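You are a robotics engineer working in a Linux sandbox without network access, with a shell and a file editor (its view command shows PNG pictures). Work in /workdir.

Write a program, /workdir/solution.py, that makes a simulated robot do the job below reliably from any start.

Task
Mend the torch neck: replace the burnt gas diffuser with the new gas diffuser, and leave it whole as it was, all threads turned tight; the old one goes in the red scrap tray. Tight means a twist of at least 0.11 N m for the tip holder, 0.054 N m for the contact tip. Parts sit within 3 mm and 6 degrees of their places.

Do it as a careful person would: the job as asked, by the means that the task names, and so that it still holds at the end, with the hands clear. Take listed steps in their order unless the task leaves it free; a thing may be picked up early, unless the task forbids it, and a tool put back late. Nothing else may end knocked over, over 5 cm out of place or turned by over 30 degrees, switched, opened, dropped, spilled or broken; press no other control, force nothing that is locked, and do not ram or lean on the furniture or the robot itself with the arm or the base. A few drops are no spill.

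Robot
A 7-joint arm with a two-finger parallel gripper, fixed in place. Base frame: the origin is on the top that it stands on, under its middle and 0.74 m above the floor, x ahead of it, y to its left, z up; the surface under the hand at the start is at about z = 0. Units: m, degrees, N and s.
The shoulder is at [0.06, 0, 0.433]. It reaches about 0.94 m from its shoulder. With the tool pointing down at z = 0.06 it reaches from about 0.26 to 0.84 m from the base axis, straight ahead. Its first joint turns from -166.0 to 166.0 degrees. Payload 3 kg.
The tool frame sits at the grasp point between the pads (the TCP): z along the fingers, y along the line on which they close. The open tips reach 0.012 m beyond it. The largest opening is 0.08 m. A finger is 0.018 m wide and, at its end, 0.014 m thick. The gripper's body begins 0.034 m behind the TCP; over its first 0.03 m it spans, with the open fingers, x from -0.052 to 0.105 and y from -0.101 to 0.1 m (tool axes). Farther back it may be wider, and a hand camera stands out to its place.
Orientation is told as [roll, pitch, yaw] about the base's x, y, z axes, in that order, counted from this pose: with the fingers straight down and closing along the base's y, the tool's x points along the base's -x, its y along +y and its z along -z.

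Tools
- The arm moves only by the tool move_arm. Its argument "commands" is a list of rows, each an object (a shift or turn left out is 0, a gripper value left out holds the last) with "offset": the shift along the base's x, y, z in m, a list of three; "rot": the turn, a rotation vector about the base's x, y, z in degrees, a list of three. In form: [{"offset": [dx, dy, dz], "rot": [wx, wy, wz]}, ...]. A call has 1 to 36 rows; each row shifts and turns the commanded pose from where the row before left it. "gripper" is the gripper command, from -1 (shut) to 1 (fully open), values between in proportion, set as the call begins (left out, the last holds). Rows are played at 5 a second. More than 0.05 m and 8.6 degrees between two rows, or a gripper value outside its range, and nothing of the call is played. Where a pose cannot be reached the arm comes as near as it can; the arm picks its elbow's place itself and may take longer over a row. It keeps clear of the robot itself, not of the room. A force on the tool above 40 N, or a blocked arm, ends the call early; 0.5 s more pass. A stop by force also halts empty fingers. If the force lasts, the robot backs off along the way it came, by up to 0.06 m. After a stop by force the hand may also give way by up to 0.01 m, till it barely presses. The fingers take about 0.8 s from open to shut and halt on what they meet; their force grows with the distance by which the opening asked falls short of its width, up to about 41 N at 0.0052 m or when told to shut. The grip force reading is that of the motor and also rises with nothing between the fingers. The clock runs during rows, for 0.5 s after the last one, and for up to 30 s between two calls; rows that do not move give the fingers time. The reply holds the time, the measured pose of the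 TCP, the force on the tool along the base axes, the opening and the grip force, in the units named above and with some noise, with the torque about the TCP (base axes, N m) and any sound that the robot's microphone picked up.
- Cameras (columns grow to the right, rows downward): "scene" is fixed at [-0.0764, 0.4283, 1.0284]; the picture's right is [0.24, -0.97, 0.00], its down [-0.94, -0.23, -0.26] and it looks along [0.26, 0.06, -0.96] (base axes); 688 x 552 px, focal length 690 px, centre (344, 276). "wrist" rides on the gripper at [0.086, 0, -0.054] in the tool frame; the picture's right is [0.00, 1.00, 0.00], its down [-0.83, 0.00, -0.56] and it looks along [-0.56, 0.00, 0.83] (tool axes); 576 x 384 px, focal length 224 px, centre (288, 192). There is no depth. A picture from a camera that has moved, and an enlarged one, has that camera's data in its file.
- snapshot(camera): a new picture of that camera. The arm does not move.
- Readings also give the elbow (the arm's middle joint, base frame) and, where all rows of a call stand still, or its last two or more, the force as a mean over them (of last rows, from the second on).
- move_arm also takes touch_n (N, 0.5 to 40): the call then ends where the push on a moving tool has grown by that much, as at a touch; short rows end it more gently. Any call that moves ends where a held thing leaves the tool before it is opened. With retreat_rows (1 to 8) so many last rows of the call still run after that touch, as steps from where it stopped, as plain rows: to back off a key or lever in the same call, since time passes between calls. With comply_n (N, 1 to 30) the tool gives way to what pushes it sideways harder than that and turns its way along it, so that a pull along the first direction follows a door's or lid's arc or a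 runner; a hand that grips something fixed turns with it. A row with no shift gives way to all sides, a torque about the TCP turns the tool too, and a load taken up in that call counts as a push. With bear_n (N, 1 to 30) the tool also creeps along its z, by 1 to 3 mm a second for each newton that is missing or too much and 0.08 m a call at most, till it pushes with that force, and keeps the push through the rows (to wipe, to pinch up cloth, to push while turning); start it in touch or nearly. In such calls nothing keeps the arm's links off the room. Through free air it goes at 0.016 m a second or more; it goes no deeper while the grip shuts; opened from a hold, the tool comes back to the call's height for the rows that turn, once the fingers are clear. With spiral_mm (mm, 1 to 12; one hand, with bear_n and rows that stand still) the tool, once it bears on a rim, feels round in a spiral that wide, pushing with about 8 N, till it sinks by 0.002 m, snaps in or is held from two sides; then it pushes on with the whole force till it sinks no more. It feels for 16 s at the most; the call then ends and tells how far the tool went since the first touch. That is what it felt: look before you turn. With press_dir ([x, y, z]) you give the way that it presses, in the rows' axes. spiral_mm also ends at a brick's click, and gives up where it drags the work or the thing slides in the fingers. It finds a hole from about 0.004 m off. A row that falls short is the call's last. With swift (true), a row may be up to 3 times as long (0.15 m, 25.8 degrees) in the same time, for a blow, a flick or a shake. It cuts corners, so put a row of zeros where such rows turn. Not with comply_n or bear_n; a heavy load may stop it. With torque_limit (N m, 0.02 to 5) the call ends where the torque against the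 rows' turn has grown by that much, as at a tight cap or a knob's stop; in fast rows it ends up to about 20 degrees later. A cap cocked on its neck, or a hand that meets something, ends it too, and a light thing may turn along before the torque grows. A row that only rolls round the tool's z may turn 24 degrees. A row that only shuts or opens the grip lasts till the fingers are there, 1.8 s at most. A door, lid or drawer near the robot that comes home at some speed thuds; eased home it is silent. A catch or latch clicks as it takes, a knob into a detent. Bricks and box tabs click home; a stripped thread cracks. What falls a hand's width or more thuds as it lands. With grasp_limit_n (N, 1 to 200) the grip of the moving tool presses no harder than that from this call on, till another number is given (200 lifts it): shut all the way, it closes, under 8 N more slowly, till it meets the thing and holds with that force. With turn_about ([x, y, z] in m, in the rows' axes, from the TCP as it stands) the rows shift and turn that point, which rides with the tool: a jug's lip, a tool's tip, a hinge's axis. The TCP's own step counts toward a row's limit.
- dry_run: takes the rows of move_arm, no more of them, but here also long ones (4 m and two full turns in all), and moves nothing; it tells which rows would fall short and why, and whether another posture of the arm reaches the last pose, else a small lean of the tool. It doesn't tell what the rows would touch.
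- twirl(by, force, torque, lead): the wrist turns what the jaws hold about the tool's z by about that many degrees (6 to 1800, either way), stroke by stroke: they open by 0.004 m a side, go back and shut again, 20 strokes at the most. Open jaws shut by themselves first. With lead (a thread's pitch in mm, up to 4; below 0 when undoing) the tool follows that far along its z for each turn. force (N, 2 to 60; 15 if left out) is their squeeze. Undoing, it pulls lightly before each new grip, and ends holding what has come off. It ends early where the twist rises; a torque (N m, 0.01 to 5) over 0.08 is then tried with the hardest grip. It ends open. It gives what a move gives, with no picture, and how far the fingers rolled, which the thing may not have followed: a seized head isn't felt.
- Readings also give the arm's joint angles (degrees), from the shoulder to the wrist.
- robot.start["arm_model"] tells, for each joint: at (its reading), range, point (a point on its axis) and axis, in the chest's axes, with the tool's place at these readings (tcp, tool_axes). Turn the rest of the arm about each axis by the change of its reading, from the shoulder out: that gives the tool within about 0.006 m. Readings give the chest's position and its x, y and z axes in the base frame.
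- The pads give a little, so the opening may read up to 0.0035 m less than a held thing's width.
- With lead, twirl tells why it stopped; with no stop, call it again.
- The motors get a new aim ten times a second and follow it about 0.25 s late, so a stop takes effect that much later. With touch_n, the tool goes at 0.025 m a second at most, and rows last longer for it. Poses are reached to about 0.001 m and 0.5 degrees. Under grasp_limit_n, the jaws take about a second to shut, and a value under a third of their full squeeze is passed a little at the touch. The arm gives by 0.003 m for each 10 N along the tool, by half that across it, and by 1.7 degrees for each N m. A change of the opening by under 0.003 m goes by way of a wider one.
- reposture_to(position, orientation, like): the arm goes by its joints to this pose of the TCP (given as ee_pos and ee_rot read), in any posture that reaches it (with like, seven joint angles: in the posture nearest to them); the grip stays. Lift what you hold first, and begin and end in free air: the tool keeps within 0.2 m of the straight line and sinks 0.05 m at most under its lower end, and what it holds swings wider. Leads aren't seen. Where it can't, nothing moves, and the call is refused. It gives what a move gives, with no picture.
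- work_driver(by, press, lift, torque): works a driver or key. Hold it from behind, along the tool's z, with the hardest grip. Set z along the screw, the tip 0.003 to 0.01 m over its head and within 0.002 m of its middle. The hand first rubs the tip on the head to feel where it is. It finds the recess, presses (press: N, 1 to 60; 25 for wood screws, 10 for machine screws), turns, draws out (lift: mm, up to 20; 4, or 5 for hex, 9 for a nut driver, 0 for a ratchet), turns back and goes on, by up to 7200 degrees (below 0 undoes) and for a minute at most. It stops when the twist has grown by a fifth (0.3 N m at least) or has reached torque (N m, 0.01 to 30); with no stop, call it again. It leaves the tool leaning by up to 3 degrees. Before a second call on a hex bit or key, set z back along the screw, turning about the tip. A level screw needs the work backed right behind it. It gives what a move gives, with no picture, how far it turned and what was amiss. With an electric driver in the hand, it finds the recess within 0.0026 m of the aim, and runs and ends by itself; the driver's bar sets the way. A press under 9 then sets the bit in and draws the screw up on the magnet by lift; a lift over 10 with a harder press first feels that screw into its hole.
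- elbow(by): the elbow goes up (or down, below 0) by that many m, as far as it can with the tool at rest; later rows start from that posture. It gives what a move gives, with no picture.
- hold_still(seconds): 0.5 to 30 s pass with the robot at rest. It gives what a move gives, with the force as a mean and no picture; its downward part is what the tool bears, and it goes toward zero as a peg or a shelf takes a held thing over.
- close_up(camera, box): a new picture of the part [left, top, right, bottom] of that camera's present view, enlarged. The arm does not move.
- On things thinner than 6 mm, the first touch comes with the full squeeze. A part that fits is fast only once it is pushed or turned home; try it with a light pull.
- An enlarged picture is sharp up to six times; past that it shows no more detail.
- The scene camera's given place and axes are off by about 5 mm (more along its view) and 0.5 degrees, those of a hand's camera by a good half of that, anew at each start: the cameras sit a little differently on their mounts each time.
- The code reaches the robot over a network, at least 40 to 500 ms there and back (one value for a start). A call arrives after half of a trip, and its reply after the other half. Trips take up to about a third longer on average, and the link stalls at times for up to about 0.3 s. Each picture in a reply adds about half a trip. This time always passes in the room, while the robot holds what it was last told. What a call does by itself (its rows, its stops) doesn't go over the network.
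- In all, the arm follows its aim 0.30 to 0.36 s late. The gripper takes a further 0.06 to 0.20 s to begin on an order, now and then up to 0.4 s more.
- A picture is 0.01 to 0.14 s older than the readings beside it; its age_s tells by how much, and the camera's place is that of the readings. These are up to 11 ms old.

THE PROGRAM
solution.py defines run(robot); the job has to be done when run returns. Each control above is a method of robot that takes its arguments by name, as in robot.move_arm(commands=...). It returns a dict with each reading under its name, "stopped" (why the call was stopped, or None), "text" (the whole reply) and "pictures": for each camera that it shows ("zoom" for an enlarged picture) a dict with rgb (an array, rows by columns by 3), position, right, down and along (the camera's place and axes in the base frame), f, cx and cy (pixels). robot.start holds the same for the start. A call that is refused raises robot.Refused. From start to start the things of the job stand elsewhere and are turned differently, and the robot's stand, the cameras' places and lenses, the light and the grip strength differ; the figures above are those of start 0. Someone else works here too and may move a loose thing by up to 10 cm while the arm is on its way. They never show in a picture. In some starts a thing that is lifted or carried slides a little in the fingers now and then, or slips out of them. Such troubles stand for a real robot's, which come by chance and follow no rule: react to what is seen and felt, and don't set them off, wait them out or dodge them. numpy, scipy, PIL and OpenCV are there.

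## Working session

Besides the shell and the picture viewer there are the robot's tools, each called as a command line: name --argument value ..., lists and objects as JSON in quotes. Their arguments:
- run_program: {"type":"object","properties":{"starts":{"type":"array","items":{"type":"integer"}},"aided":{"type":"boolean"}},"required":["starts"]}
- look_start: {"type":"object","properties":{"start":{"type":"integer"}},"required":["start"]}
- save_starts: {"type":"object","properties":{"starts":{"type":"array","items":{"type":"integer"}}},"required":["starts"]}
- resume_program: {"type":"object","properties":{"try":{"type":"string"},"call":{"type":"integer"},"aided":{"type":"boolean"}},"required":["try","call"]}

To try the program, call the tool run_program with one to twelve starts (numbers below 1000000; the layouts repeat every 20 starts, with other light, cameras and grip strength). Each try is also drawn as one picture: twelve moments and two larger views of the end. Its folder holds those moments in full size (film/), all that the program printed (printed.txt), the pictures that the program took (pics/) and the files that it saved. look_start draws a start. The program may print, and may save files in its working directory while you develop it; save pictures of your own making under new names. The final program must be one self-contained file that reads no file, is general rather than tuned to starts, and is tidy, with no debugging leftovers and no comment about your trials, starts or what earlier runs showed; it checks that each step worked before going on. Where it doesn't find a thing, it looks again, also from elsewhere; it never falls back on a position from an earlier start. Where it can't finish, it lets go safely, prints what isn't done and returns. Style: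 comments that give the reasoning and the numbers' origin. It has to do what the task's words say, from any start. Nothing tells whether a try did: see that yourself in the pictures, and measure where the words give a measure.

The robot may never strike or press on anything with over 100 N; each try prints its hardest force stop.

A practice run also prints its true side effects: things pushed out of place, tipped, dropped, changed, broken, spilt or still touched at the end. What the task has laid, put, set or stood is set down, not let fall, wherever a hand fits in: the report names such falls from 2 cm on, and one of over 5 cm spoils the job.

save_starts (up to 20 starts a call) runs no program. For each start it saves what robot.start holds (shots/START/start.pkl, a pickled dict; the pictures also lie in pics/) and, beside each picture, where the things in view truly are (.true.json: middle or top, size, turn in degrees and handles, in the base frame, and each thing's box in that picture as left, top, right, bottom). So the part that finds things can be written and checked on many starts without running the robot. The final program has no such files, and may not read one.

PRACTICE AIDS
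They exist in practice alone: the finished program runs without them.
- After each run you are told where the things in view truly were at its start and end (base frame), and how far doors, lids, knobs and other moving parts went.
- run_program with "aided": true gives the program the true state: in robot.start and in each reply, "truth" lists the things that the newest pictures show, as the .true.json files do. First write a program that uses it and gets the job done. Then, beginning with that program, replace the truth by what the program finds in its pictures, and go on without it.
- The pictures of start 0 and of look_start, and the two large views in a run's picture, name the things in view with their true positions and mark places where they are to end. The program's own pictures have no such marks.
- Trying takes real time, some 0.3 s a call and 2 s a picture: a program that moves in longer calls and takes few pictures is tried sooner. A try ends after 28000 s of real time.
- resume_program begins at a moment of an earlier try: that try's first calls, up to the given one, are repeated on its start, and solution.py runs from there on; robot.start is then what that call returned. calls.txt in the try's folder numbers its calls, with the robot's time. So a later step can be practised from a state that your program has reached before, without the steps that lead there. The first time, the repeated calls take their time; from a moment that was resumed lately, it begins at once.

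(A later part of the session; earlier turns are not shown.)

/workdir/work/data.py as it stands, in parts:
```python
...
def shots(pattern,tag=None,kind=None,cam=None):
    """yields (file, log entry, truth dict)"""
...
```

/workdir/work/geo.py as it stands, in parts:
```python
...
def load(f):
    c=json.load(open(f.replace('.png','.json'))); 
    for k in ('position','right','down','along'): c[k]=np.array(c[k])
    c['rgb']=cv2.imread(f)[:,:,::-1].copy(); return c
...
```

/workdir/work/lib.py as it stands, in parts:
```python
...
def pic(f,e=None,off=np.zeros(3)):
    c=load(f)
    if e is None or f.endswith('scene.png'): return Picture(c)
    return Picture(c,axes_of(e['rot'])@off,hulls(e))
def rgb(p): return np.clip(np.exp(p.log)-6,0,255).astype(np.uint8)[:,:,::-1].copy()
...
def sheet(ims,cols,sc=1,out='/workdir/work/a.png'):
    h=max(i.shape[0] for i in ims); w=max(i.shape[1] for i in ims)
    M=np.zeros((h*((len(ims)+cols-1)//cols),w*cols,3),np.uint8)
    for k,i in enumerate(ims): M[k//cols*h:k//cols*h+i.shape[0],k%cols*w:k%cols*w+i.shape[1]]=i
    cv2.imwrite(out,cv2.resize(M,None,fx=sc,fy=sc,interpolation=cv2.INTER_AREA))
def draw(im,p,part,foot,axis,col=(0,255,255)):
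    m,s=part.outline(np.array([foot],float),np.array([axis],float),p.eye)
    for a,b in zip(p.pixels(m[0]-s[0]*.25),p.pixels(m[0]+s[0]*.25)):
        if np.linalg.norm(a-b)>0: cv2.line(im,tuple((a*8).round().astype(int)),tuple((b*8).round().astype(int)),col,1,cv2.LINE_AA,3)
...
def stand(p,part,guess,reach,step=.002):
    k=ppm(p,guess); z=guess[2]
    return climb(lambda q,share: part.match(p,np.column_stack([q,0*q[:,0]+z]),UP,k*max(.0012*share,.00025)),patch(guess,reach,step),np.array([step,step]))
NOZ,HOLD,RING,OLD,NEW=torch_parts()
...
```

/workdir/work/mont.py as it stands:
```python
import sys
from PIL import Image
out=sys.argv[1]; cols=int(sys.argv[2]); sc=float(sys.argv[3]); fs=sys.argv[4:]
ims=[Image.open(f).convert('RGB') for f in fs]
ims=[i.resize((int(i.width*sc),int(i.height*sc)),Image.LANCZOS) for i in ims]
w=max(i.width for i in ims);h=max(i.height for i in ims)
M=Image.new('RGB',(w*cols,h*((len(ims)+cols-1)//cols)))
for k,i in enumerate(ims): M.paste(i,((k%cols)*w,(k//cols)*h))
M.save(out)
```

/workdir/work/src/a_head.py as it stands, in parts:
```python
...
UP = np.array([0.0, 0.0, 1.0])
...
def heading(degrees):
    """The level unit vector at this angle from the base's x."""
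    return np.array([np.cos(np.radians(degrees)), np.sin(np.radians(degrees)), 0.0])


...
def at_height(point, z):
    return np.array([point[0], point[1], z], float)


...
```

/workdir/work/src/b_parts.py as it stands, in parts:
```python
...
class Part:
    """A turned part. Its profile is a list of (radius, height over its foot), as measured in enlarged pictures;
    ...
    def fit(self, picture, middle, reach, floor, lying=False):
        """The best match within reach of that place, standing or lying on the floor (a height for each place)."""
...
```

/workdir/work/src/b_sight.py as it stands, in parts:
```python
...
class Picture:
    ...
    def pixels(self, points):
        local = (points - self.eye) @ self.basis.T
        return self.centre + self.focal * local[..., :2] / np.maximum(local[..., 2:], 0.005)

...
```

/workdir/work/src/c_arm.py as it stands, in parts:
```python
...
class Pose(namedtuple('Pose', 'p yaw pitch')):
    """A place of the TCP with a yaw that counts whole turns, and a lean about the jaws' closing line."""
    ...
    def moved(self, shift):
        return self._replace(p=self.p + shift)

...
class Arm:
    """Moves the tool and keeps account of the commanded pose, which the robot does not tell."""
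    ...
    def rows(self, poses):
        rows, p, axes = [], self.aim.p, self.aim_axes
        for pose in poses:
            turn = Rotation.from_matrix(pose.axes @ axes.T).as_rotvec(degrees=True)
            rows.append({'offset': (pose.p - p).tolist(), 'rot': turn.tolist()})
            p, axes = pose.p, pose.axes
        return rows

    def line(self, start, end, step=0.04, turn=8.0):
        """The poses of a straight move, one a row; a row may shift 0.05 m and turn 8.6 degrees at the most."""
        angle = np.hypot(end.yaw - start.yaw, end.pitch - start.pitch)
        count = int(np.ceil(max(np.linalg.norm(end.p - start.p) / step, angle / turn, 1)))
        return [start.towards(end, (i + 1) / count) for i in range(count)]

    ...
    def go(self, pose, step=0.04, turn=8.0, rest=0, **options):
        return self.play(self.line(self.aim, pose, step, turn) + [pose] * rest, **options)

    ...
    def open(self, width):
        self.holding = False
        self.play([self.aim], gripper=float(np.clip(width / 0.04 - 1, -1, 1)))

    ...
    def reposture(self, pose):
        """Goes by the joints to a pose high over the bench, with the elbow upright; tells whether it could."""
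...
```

```bash
cd /workdir; ls runs/023_start7 runs/023_start7/pics | head -80; python3 -c "
import pickle
for s in range(20):
    d=pickle.load(open(f'shots/{s}/start.pkl','rb'))
    import json,glob
    t=json.load(open(glob.glob(f'shots/{s}/pics/*scene.true.json')[0]))
    T={x['name']:x for x in (t['things'] if isinstance(t,dict) else t)}
    print(s,d['ee_pos'],d['ee_rot'],d['joint angles'],d['elbow'],T.get('gas nozzle',{}).get('centre'))
"; cat work/lib.py work/data.py
```

```text
runs/023_start7:
calls.txt
film
film.png
log.json
pics
printed.txt
solution.py
trace.txt

runs/023_start7/pics:
000_scene.json
000_scene.png
000_wrist.json
000_wrist.png
005_wrist.json
005_wrist.png
008_wrist.json
008_wrist.png
012_wrist.json
012_wrist.png
017_wrist.json
017_wrist.png
018_zoom.json
018_zoom.png
022_wrist.json
022_wrist.png
023_zoom.json
023_zoom.png
027_wrist.json
027_wrist.png
028_zoom.json
028_zoom.png
032_wrist.json
032_wrist.png
033_zoom.json
033_zoom.png
050_wrist.json
050_wrist.png
051_zoom.json
051_zoom.png
115_wrist.json
115_wrist.png
116_zoom.json
116_zoom.png
131_wrist.json
131_wrist.png
132_zoom.json
132_zoom.png
144_wrist.json
144_wrist.png
149_wrist.json
149_wrist.png
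151_zoom.json
151_zoom.png
155_wrist.json
155_wrist.png
156_zoom.json
156_zoom.png
157_zoom.json
157_zoom.png
164_wrist.json
164_wrist.png
165_zoom.json
165_zoom.png
179_wrist.json
179_wrist.png
180_zoom.json
180_zoom.png
185_wrist.json
185_wrist.png
186_zoom.json
186_zoom.png
199_wrist.json
199_wrist.png
200_zoom.json
200_zoom.png
204_wrist.json
204_wrist.png
205_zoom.json
0 [0.3072, 0.3082, 0.447] [0.0, 0.0, 0.0] [48.8, -27.6, 2.3, 144.1, 1.2, 63.5, 50.3] [0.0093, -0.0504, 0.7509] [0.19, 0.55, 0.133]
1 [0.2758, 0.3528, 0.4244] [0.0, 0.0, 0.0] [56.7, -22.9, 1.8, 143.5, 0.8, 59.4, 57.9] [0.033, -0.0386, 0.7567] [0.24, 0.5, 0.133]
2 [0.4763, 0.0849, 0.4629] [0.0, 0.0, 0.0] [10.2, -22.8, 1.2, 137.6, 0.5, 65.2, 11.1] [0.0132, -0.0089, 0.7561] [0.55, 0.19, 0.133]
3 [0.0582, 0.5182, 0.4275] [0.0, 0.0, 0.0] [69.3, -5.0, 20.5, 124.6, 2.0, 60.1, 88.7] [0.0499, 0.0562, 0.7539] [0.19, 0.45, 0.133]
4 [0.4325, 0.22, 0.3789] [0.0, 0.0, 0.0] [28.5, -16.0, 2.1, 144.3, 0.7, 51.7, 30.0] [0.0503, -0.001, 0.7616] [0.24, 0.5, 0.133]
5 [0.1014, 0.4023, 0.3848] [0.0, 0.0, 0.0] [73.7, -21.9, 10.3, 148.6, 4.8, 53.1, 80.4] [0.0327, -0.0382, 0.7569] [0.24, 0.4, 0.133]
6 [0.0394, 0.5178, 0.3647] [0.0, 0.0, 0.0] [89.5, -0.4, 2.8, 129.5, 0.0, 50.9, 92.3] [0.0561, 0.0779, 0.7513] [0.19, 0.4, 0.133]
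7 [0.3983, 0.2508, 0.3631] [0.0, 0.0, 0.0] [34.2, -16.6, 2.4, 147.5, 0.9, 49.1, 35.9] [0.0494, -0.0033, 0.7569] [0.24, 0.5, 0.133]
8 [-0.2262, 0.3423, 0.4291] [0.0, 0.0, 0.0] [69.8, -30.9, 54.7, 136.3, 27.4, 65.5, 108.1] [-0.0419, -0.0882, 0.7271] [0.09, 0.55, 0.133]
9 [0.4283, -0.2212, 0.3772] [0.0, 0.0, -0.1] [5.7, -20.2, -36.0, 144.6, -14.8, 52.8, -19.5] [0.0185, -0.0513, 0.7507] [0.5, -0.24, 0.133]
10 [0.1897, 0.5065, 0.3971] [0.0, 0.0, 0.0] [74.2, -2.1, 1.4, 126.3, 0.1, 55.8, 75.6] [0.0781, 0.0694, 0.7528] [0.5, 0.24, 0.133]
11 [0.1504, 0.4386, 0.4494] [0.0, 0.0, 0.0] [76.4, -18.0, 1.8, 135.3, 0.6, 62.7, 77.9] [0.0519, -0.0191, 0.7615] [0.19, 0.45, 0.133]
12 [0.3416, 0.3428, 0.4556] [0.0, 0.0, 0.0] [48.1, -19.1, 2.3, 135.3, 0.8, 63.7, 50.0] [0.0413, -0.0146, 0.7569] [0.24, 0.45, 0.133]
13 [0.3488, 0.4159, 0.3786] [0.0, 0.0, 0.0] [53.1, -3.5, 2.1, 130.9, 0.2, 52.6, 55.1] [0.0937, 0.0502, 0.753] [0.55, 0.21, 0.133]
14 [0.0892, 0.5258, 0.4038] [0.0, 0.0, 0.0] [81.3, -1.9, 5.5, 125.1, 0.2, 56.9, 86.7] [0.0651, 0.0719, 0.7516] [0.19, 0.55, 0.133]
15 [0.3444, 0.2504, 0.4237] [0.0, 0.0, 0.0] [39.8, -29.5, 1.4, 149.1, 0.8, 60.4, 40.7] [-0.008, -0.054, 0.748] [0.19, 0.55, 0.133]
16 [0.4313, 0.1018, 0.3592] [0.0, 0.0, 0.0] [13.7, -22.9, 1.6, 153.9, 0.8, 48.9, 14.7] [0.017, -0.0078, 0.7554] [0.523, 0.255, 0.133]
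17 [0.2648, 0.3657, 0.4188] [0.0, 0.0, 0.0] [59.2, -21.5, 1.5, 143.1, 0.7, 58.3, 60.2] [0.0382, -0.0325, 0.7548] [0.24, 0.4, 0.133]
18 [0.4796, 0.0733, 0.44] [0.0, 0.0, -0.1] [8.4, -21.5, 1.4, 139.9, 0.6, 61.6, 9.5] [0.0189, -0.0038, 0.757] [0.55, 0.21, 0.133]
19 [0.3958, 0.1589, 0.3655] [0.0, 0.0, 0.0] [23.5, -26.2, 1.8, 155.7, 1.1, 50.5, 24.5] [0.0009, -0.0259, 0.753] [0.452, 0.325, 0.133]
import sys; sys.path.insert(0,'/workdir/work')
from data import *
import os
exec(''.join(open('/workdir/work/src/'+f).read() for f in ('a_head.py','c_arm.py','d_room.py','b_sight.py','b_parts.py') if os.path.exists('/workdir/work/src/'+f)))
def axes_of(rot): return Rotation.from_euler('xyz',rot,degrees=True).as_matrix()@TOOL_DOWN
def hulls(e):
    A=axes_of(e['rot']); p=np.array(e['p']); F=finger_points(e['w']); 
    H=[F[F[:,1]>0],F[F[:,1]<0],box((-.05,.02),(-.1,.1),(-.04,-.045))]
    pad=box(*[(-.002,.002)]*3)
    return [(h[:,None]+pad).reshape(-1,3)@A.T+p for h in H]
def pic(f,e=None,off=np.zeros(3)):
    c=load(f)
    if e is None or f.endswith('scene.png'): return Picture(c)
    return Picture(c,axes_of(e['rot'])@off,hulls(e))
def rgb(p): return np.clip(np.exp(p.log)-6,0,255).astype(np.uint8)[:,:,::-1].copy()
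def dots(im,p,P,col=(0,255,255)):
    for u,v in p.pixels(P).reshape(-1,2):
        if abs(u)<3000 and abs(v)<3000: cv2.circle(im,(int(round(u)),int(round(v))),1,col,-1)
def sheet(ims,cols,sc=1,out='/workdir/work/a.png'):
    h=max(i.shape[0] for i in ims); w=max(i.shape[1] for i in ims)
    M=np.zeros((h*((len(ims)+cols-1)//cols),w*cols,3),np.uint8)
    for k,i in enumerate(ims): M[k//cols*h:k//cols*h+i.shape[0],k%cols*w:k%cols*w+i.shape[1]]=i
    cv2.imwrite(out,cv2.resize(M,None,fx=sc,fy=sc,interpolation=cv2.INTER_AREA))
def draw(im,p,part,foot,axis,col=(0,255,255)):
    m,s=part.outline(np.array([foot],float),np.array([axis],float),p.eye)
    for a,b in zip(p.pixels(m[0]-s[0]*.25),p.pixels(m[0]+s[0]*.25)):
        if np.linalg.norm(a-b)>0: cv2.line(im,tuple((a*8).round().astype(int)),tuple((b*8).round().astype(int)),col,1,cv2.LINE_AA,3)
def ppm(p,P): return p.focal/np.linalg.norm(P-p.eye)
def stand(p,part,guess,reach,step=.002):
    k=ppm(p,guess); z=guess[2]
    return climb(lambda q,share: part.match(p,np.column_stack([q,0*q[:,0]+z]),UP,k*max(.0012*share,.00025)),patch(guess,reach,step),np.array([step,step]))
NOZ,HOLD,RING,OLD,NEW=torch_parts()
def floor_of(t):
    T=at_height(t['gas nozzle']['centre'],0) if 'tip holder' not in t else at_height(t['contact tip']['centre'],0); u=t['contact tip' if 'contact tip' in t else 'gas nozzle']['yaw']+180
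    def floor(q):
        l=(np.column_stack([q,0*q[:,0]])-T)@spin(u)
        return np.where((abs(l[:,0]+.237)<.145)&(abs(l[:,1])<.035),.014,np.where((abs(l[:,0]-.0485)<.089)&(abs(l[:,1])<.044),.006,0.))
    return floor,T
import json,glob,numpy as np,sys,pickle
sys.path.insert(0,'/workdir/work')
from geo import load
def shots(pattern,tag=None,kind=None,cam=None):
    """yields (file, log entry, truth dict)"""
    for r in sorted(glob.glob('/workdir/runs/'+pattern)):
        try: L=json.load(open(r+'/log.json'))
        except Exception: continue
        P=[p for p in sorted(glob.glob(r+'/pics/*.png'),key=lambda p:int(p.split('/')[-1].split('_')[0])) if not p.split('/')[-1].startswith('000_')]
        for f,e in zip(P,L):
            if (tag is None or e['tag']==tag) and (cam is None or f.endswith(cam+'.png')):
                yield f,e,{t['name']:t for t in e['truth']}
```

```bash
cd /workdir; cat runs/022_start8/calls.txt | head -20; python3 work/mont.py work/a.png 3 0.9 runs/023_start7/pics/032_wrist.png runs/023_start7/pics/033_zoom.png runs/023_start7/pics/156_zoom.png runs/023_start13/pics/032_wrist.png runs/023_start13/pics/033_zoom.png runs/023_start7/pics/165_zoom.png
```

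```text
1 3.2 s move_armTraceback (most recent call last):
  File "/workdir/work/mont.py", line 4, in <module>
    ims=[Image.open(f).convert('RGB') for f in fs]
         ~~~~~~~~~~^^^
    fp = builtins.open(filename, "rb")
FileNotFoundError: [Errno 2] No such file or directory: 'runs/023_start13/pics/032_wrist.png'
```

View /workdir/work/a.png

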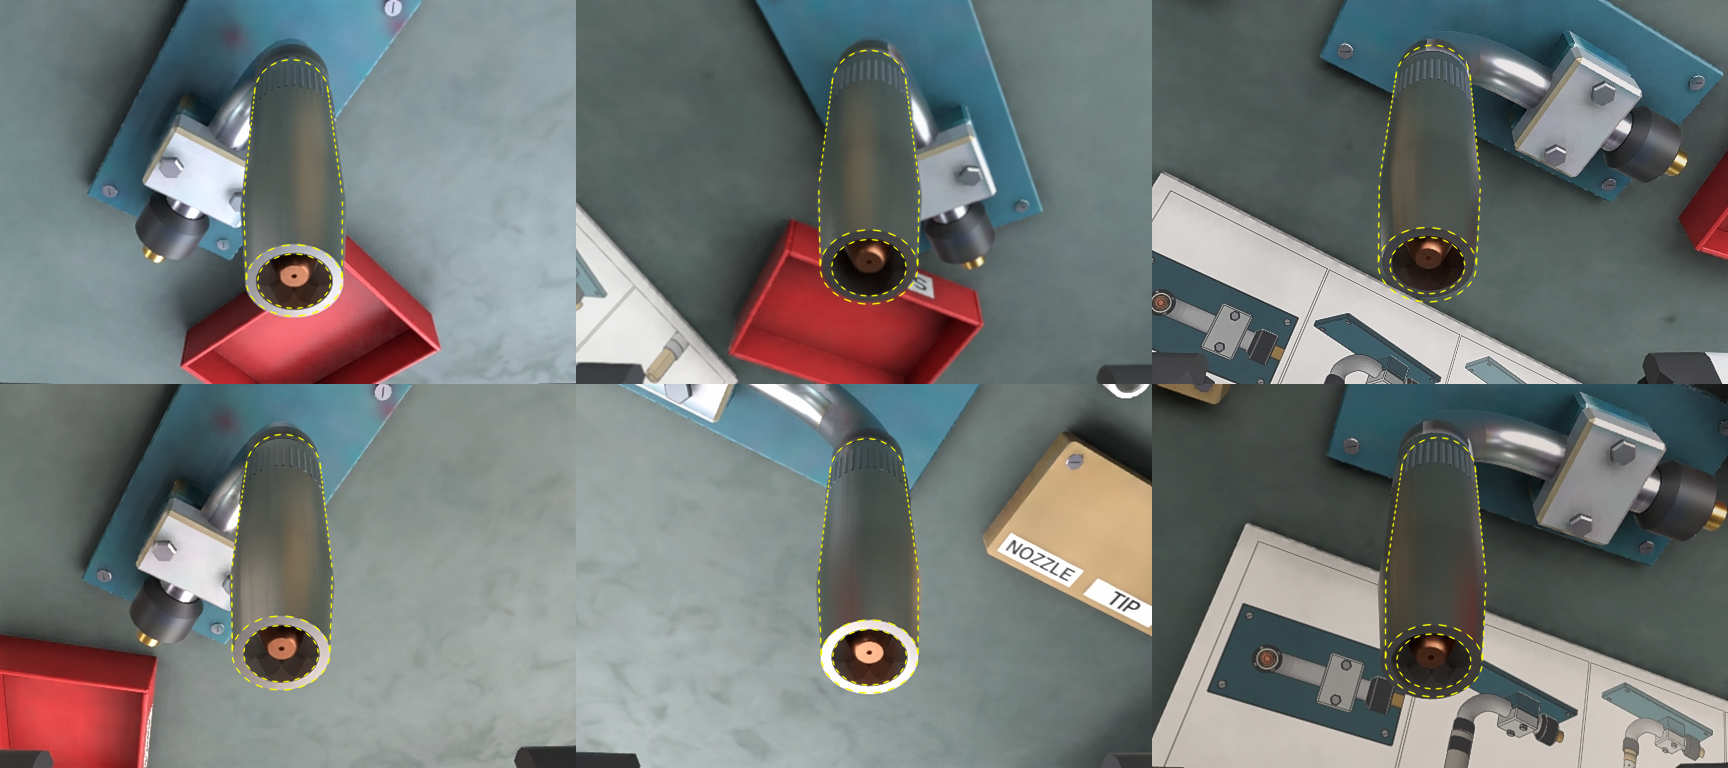

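```bash
cd /workdir; ls runs/023_start13/pics | grep png | head -20 | tr '\n' ' '; python3 work/mont.py work/a.png 3 0.9 runs/023_start7/pics/032_wrist.png runs/023_start7/pics/033_zoom.png runs/023_start7/pics/156_zoom.png runs/023_start7/pics/157_zoom.png runs/023_start7/pics/165_zoom.png runs/023_start7/pics/180_zoom.png
```

```text
000_scene.png 000_wrist.png 005_wrist.png 008_wrist.png 012_wrist.png 017_wrist.png 018_zoom.png 021_wrist.png 022_zoom.png 026_wrist.png 027_zoom.png 031_wrist.png 032_zoom.png 049_wrist.png 050_zoom.png 108_wrist.png 109_zoom.png 125_wrist.png 126_zoom.png 137_wrist.png 
```

View /workdir/work/a.png

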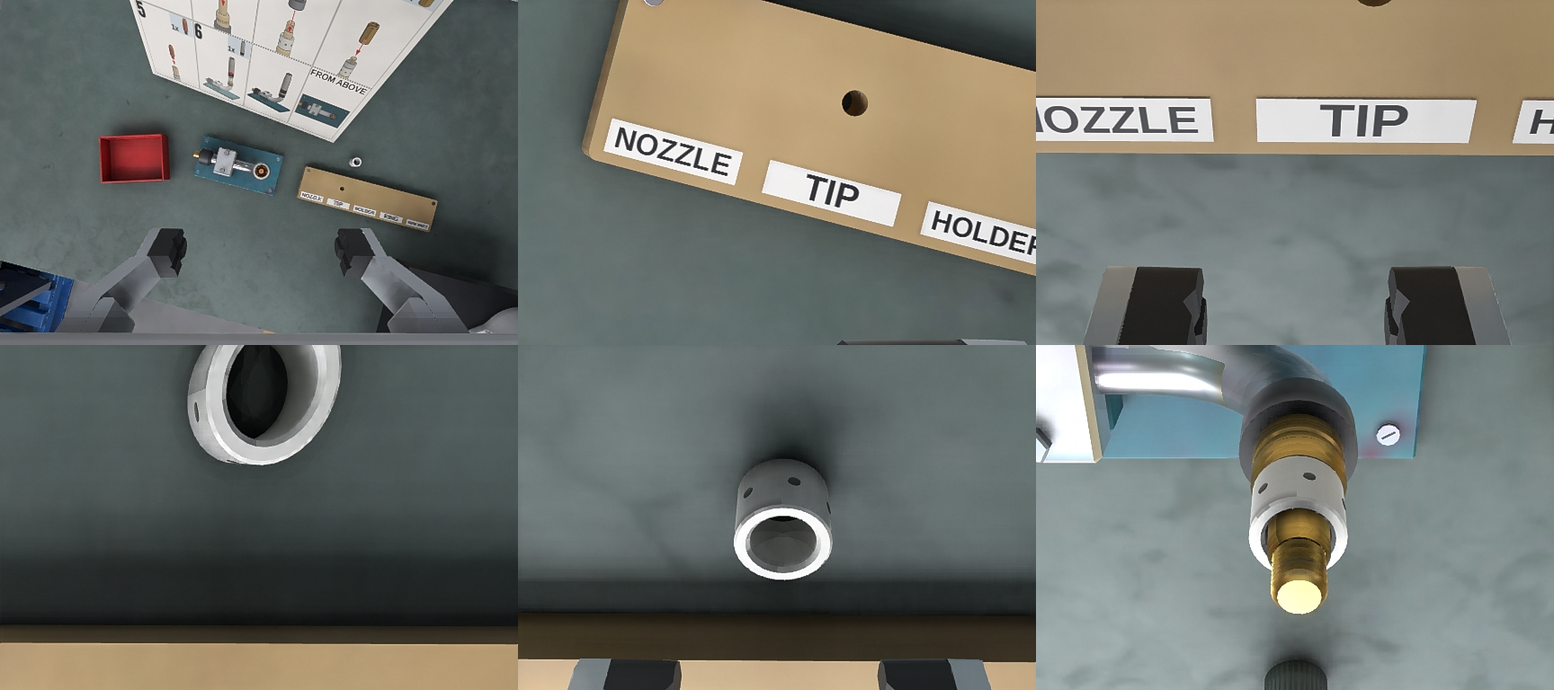

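```bash
cd /workdir
cat work/src/a_head.py work/src/c_arm.py work/src/d_room.py > solution.py; cat >> solution.py <<'E'
def run(robot):
    arm=Arm(robot); print(arm.aim)
    for ang in range(0,360,45):
        for dz in (0,0.1):
            g=arm.aim.moved(0.12*heading(ang)+dz*UP)
            print(ang,dz,robot.dry_run(commands=arm.rows(arm.line(arm.aim,g)))['text'][:150])
    for dy in (-45,45,90):
        g=arm.aim._replace(yaw=arm.aim.yaw+dy)
        print('yaw',dy,robot.dry_run(commands=arm.rows(arm.line(arm.aim,g)))['text'][:150])
    g=arm.aim.moved(0.12*heading(90)); arm.go(g); print(arm.reply['joint angles'],arm.reply['elbow'])
    print(arm.reposture(Pose(np.array([0.07,0.42,0.44]),80,0))); print(arm.reply['joint angles'],arm.reply['elbow'])
    r=robot.elbow(by=0.1); print(r['text'])
E
```

```text
(no output)
```

run_program --starts '[8]' --aided true

```text
start 8: the program ran to its end; ended at 8 s after 22 calls; force stops 0; side effects: none; picture: runs/024_start8/film.png
truly, at the start (base frame, m): new gas diffuser middle [0.0, 0.455, 0.008], turned 132.0 degrees; contact tip middle [0.09, 0.55, 0.161], turned -90.0 degrees; gas nozzle middle [0.09, 0.55, 0.133], turned -90.0 degrees; red scrap tray top [-0.007, 0.809, 0.004], turned -73.0 degrees
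truly, at the end (base frame, m): new gas diffuser middle [0.0, 0.455, 0.008], turned 132.0 degrees; contact tip middle [0.09, 0.55, 0.161], turned -90.0 degrees; gas nozzle middle [0.09, 0.55, 0.133], turned -90.0 degrees; red scrap tray top [-0.007, 0.809, 0.004], turned -73.0 degrees
Pose(p=array([-0.2262,  0.3423,  0.4291]), yaw=0.0, pitch=0.0)
0 0 every row is in reach
0 0.1 every row is in reach
45 0 every row is in reach
45 0.1 every row is in reach
90 0 every row is in reach
90 0.1 every row is in reach
135 0 every row is in reach
135 0.1 every row is in reach
180 0 every row is in reach
180 0.1 every row is in reach
225 0 every row is in reach
225 0.1 every row is in reach
270 0 would fall short: row 2, 3 (row 2: the arm would meet the robot's body; short by 0.03 m and 0.0 degrees; no clear posture reaches the last pose from h
270 0.1 would fall short: row 2, 3, 4 (row 2: the arm would meet the robot's body; short by 0.009 m and 0.0 degrees; no clear posture reaches the last pose fr
315 0 would fall short: row 1, 2, 3 (row 1: the arm would meet the robot's body; short by 0.009 m and 0.0 degrees; no clear posture reaches the last pose fr
315 0.1 would fall short: row 2, 3, 4 (row 2: the arm would meet the robot's body; short by 0.029 m and 0.0 degrees; no clear posture reaches the last pose fr
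yaw -45 every row is in reach
yaw 45 every row is in reach
yaw 90 every row is in reach
[22.6, -51.1, 80.2, 115.6, 50.8, 81.4, 86.7] [-0.1922, -0.0181, 0.6428]
False
[22.6, -51.1, 80.2, 115.6, 50.8, 81.4, 86.7] [-0.1922, -0.0181, 0.6428]
time_s: 8.0
ee_pos: [-0.2258, 0.4615, 0.4281]
ee_rot: [0.0, 0.0, 0.0]
force: [0.8, -0.1, 0.0]
ft_torque: [0.01, 0.03, -0.03]
grip_width: 0.0796
grip_force: 0.0
joint angles: [22.8, -51.1, 80.1, 115.8, 50.9, 81.2, 86.7]
elbow: [-0.1913, -0.0155, 0.6418]
out of reach, approached as far as the arm can: row 1
chest position: [-0.0, 0.0001, 0.433]
chest axes: [[1.0, 0.0, 0.0], [0.0, 1.0, 0.0], [0.0, 0.0, 1.0]]
```

```bash
cd /workdir; cat work/t_prof.py; cat > work/t_rh.py <<'E'
from lib import *
ims=[]
for name,part in (('spatter ring',RING),('tip holder',HOLD)):
  for f,e,t in shots('023_*','recognise:'+name,cam='zoom'):
    p=pic(f,e,np.array(e['err'])); g=at_height(t[name]['centre'],0)
    s=part.fit(p,g,.004,lambda q:0*q[:,0])
    im=rgb(p); c=p.pixels(s.foot+UP*part.height*.6).astype(int); h=110 if part is RING else 170
    im0=im.copy(); draw(im,p,part,s.foot,UP)
    cr=lambda i: cv2.resize(cv2.getRectSubPix(i,(2*h,2*h),tuple(map(float,c))),(400,400),interpolation=cv2.INTER_CUBIC)
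    ims+=[cr(im0),cr(im)]
    print(f,round(s.score,2),round(NEW.fit(p,g,.012,lambda q:0*q[:,0]).score,2))
sheet(ims[:4]+ims[8:12]+ims[12:16]+ims[20:24],4)
E
cd work; python3 t_rh.py
```

```text
from lib import *
OFF=pickle.load(open('off.pkl','rb'))
def tune(make,x,items,steps):
    def total(x):
        part=make(x); return np.mean([stand(p,part,g,.0025,.001)[1] for p,g in items])
    x=np.array(x); best=total(x); print(x,best)
    for rnd in range(2):
        for i,st in enumerate(steps):
            for sg in (1,-1):
                while True:
                    y=x.copy(); y[i]+=sg*st; v=total(y)
                    if v>best+1e-4: x,best=y,v
                    else: break
        print(x,best)
N=[(pic(f,e,OFF[f.split('/')[3]]),at_height(t['gas nozzle']['centre'],.084)) for f,e,t in shots('02[12]*','nozzle',cam='zoom')][::4]
tune(lambda x: Part('n',[(x[0],0),(x[0],x[1]),(x[2],.097)],(0,x[3]),0,0,0),[.013,.066,.0105,.008],N,[.0002,.003,.0002,.0002])
D=[(pic(f,e,OFF[f.split('/')[3]]),np.array(t['new gas diffuser']['centre'])-UP*.008) for f,e,t in shots('02[12]*','new',cam='zoom')]
D=[d for d in D if np.all(abs(d[0].pixels(d[1])-d[0].centre)<2000) and np.all((d[0].pixels(d[1])>50)&(d[0].pixels(d[1])<d[0].size-50))][::3]
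tune(lambda x: Part('n',[(x[0],0),(x[0],x[1])],(x[2],x[2]),0,0,0),[.0092,.016,.007],D,[.0002,.0004,.0002])
/workdir/runs/023_start0/pics/123_zoom.png 0.66 0.35
/workdir/runs/023_start0/pics/181_zoom.png 0.71 0.41
/workdir/runs/023_start13/pics/126_zoom.png 0.59 0.35
/workdir/runs/023_start13/pics/186_zoom.png 0.77 0.5
/workdir/runs/023_start7/pics/132_zoom.png 0.67 0.42
/workdir/runs/023_start7/pics/186_zoom.png 0.79 0.52
/workdir/runs/023_start0/pics/107_zoom.png 0.6 0.35
/workdir/runs/023_start0/pics/201_zoom.png 0.61 0.29
/workdir/runs/023_start13/pics/109_zoom.png 0.63 0.33
/workdir/runs/023_start13/pics/205_zoom.png 0.68 0.37
/workdir/runs/023_start7/pics/116_zoom.png 0.66 0.36
/workdir/runs/023_start7/pics/205_zoom.png 0.68 0.28
```

View /workdir/work/a.png

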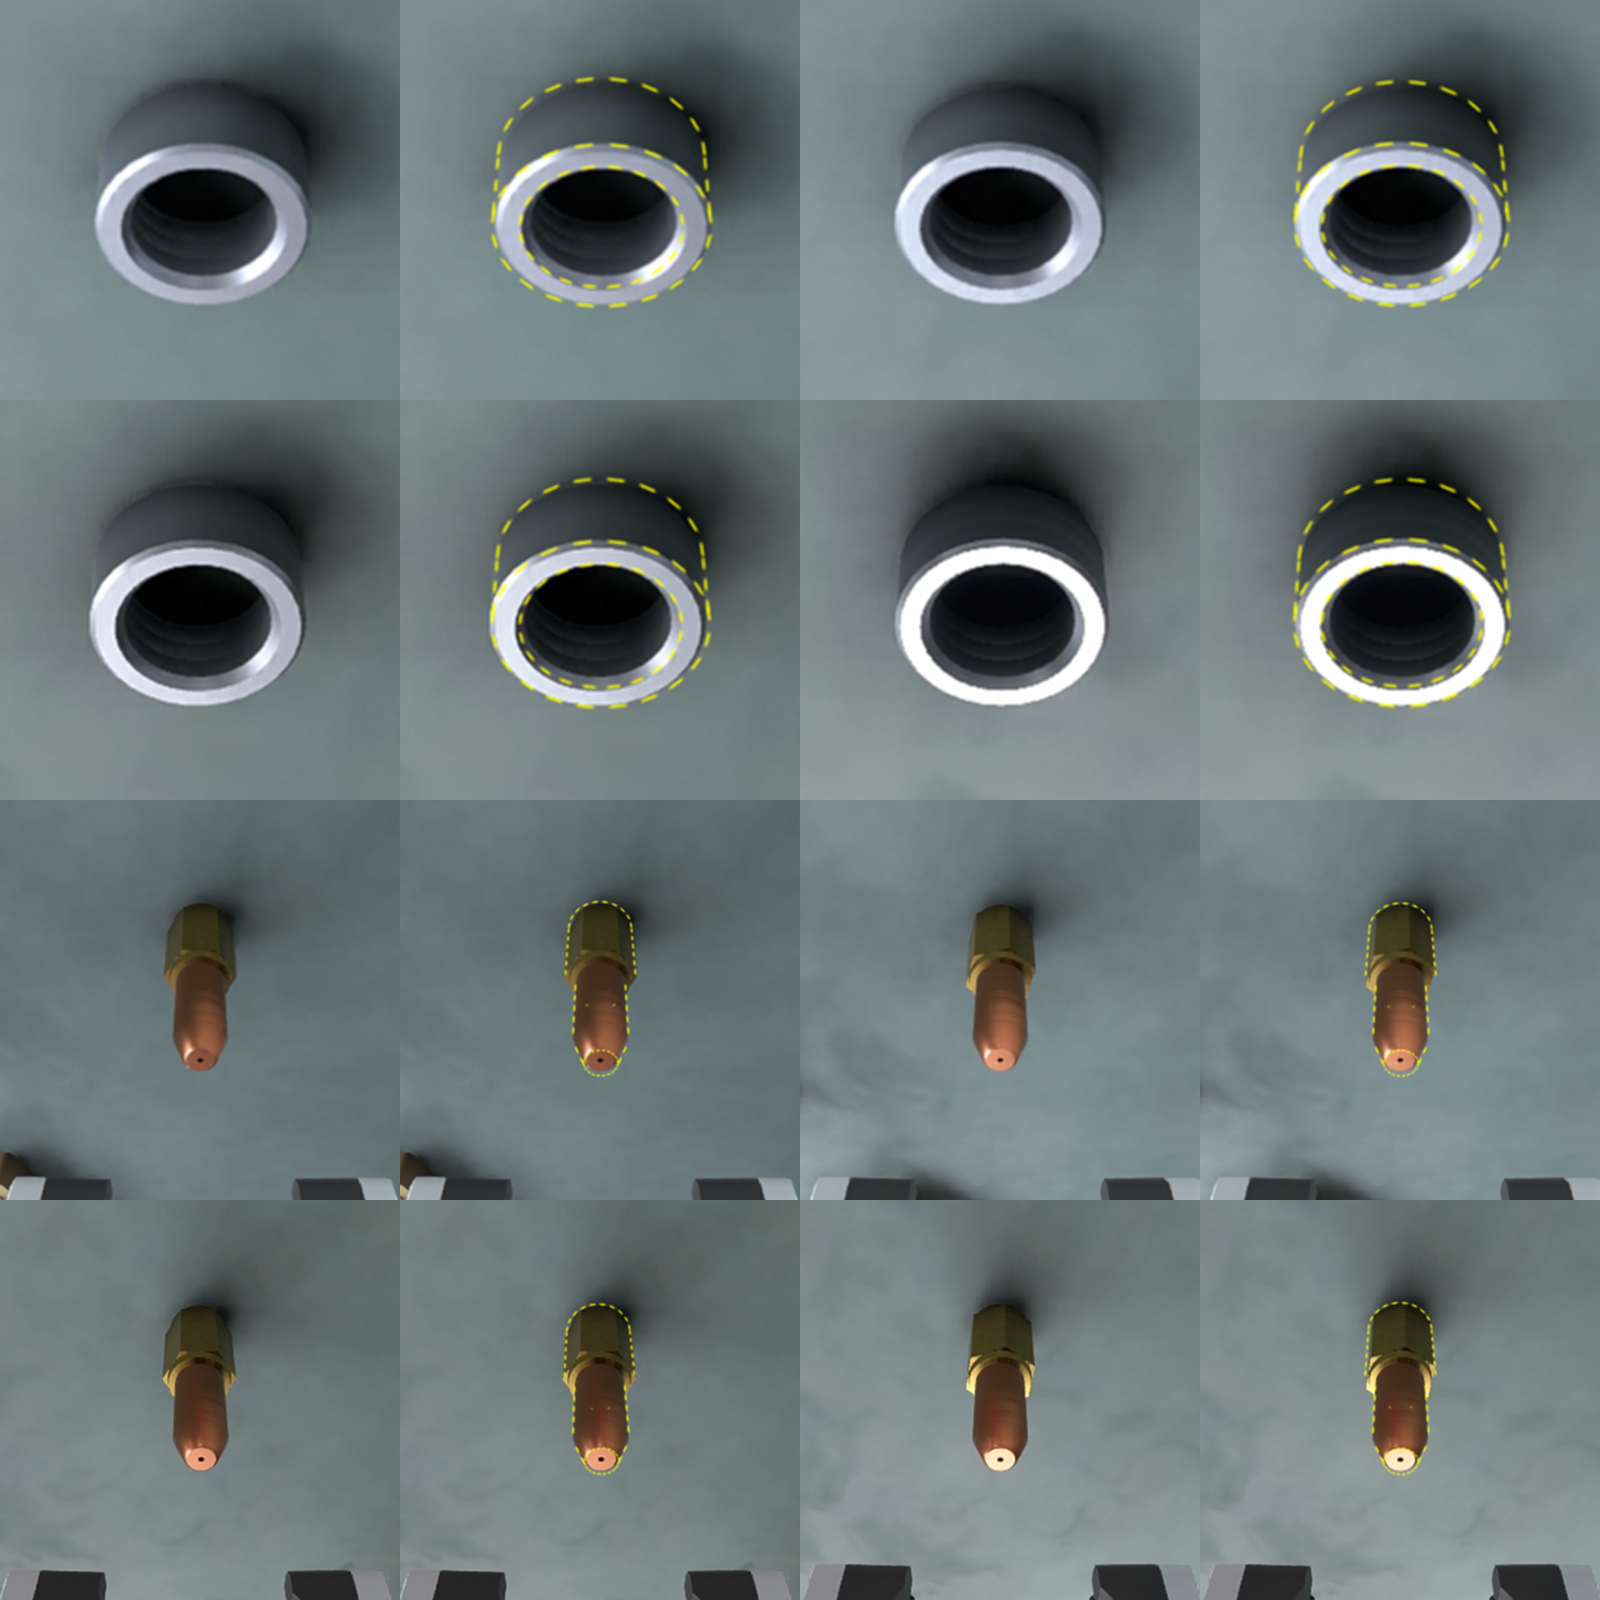

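```bash
cd /workdir/work; cat > t_prof2.py <<'E'
from lib import *
def tune(make,x,items,steps):
    def total(x):
        part=make(x); return np.mean([stand(p,part,g,.0025,.001)[1] for p,g in items])
    x=np.array(x); best=total(x); print(x,best)
    for rnd in range(2):
        for i,st in enumerate(steps):
            for sg in (1,-1):
                while True:
                    y=x.copy(); y[i]+=sg*st; v=total(y)
                    if v>best+1e-4: x,best=y,v
                    else: break
        print(x,best)
def items(name): return [(pic(f,e,np.array(e['err'])),at_height(t[name]['centre'],0)) for f,e,t in shots('023_*','recognise:'+name,cam='zoom')]
P=lambda prof,b: Part('n',prof,b,0,0,0,0,0)
tune(lambda x: P([(x[0],0),(x[0],x[1]-.0006),(x[3],x[1])],(x[2],x[2])),[.0094,.009,.007,.009],items('spatter ring'),[.0002,.0003,.0002,.0002])
tune(lambda x: P([(x[0],0),(x[0],x[1]),(x[2],.026),(x[2],x[3]),(x[4],x[5])],(.005,0)),[.0086,.023,.006,.046,.003,.054],items('tip holder'),[.0002,.001,.0002,.001,.0002,.0004])
E
time python3 t_prof2.py
```

```text
[0.0094 0.009  0.007  0.009 ] 0.7048996190405998
[0.0096 0.0093 0.0072 0.0088] 0.7350519177334425
[0.0096 0.0096 0.0072 0.0088] 0.7352633943643578
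[0.0086 0.023  0.006  0.046  0.003  0.054 ] 0.6885124421296509
[0.0084 0.023  0.0058 0.047  0.003  0.0532] 0.7421779750194727
[0.0086 0.023  0.0058 0.047  0.003  0.0528] 0.7455543806973086
real	0m23.662s
user	0m20.455s
sys	0m0.391s
```

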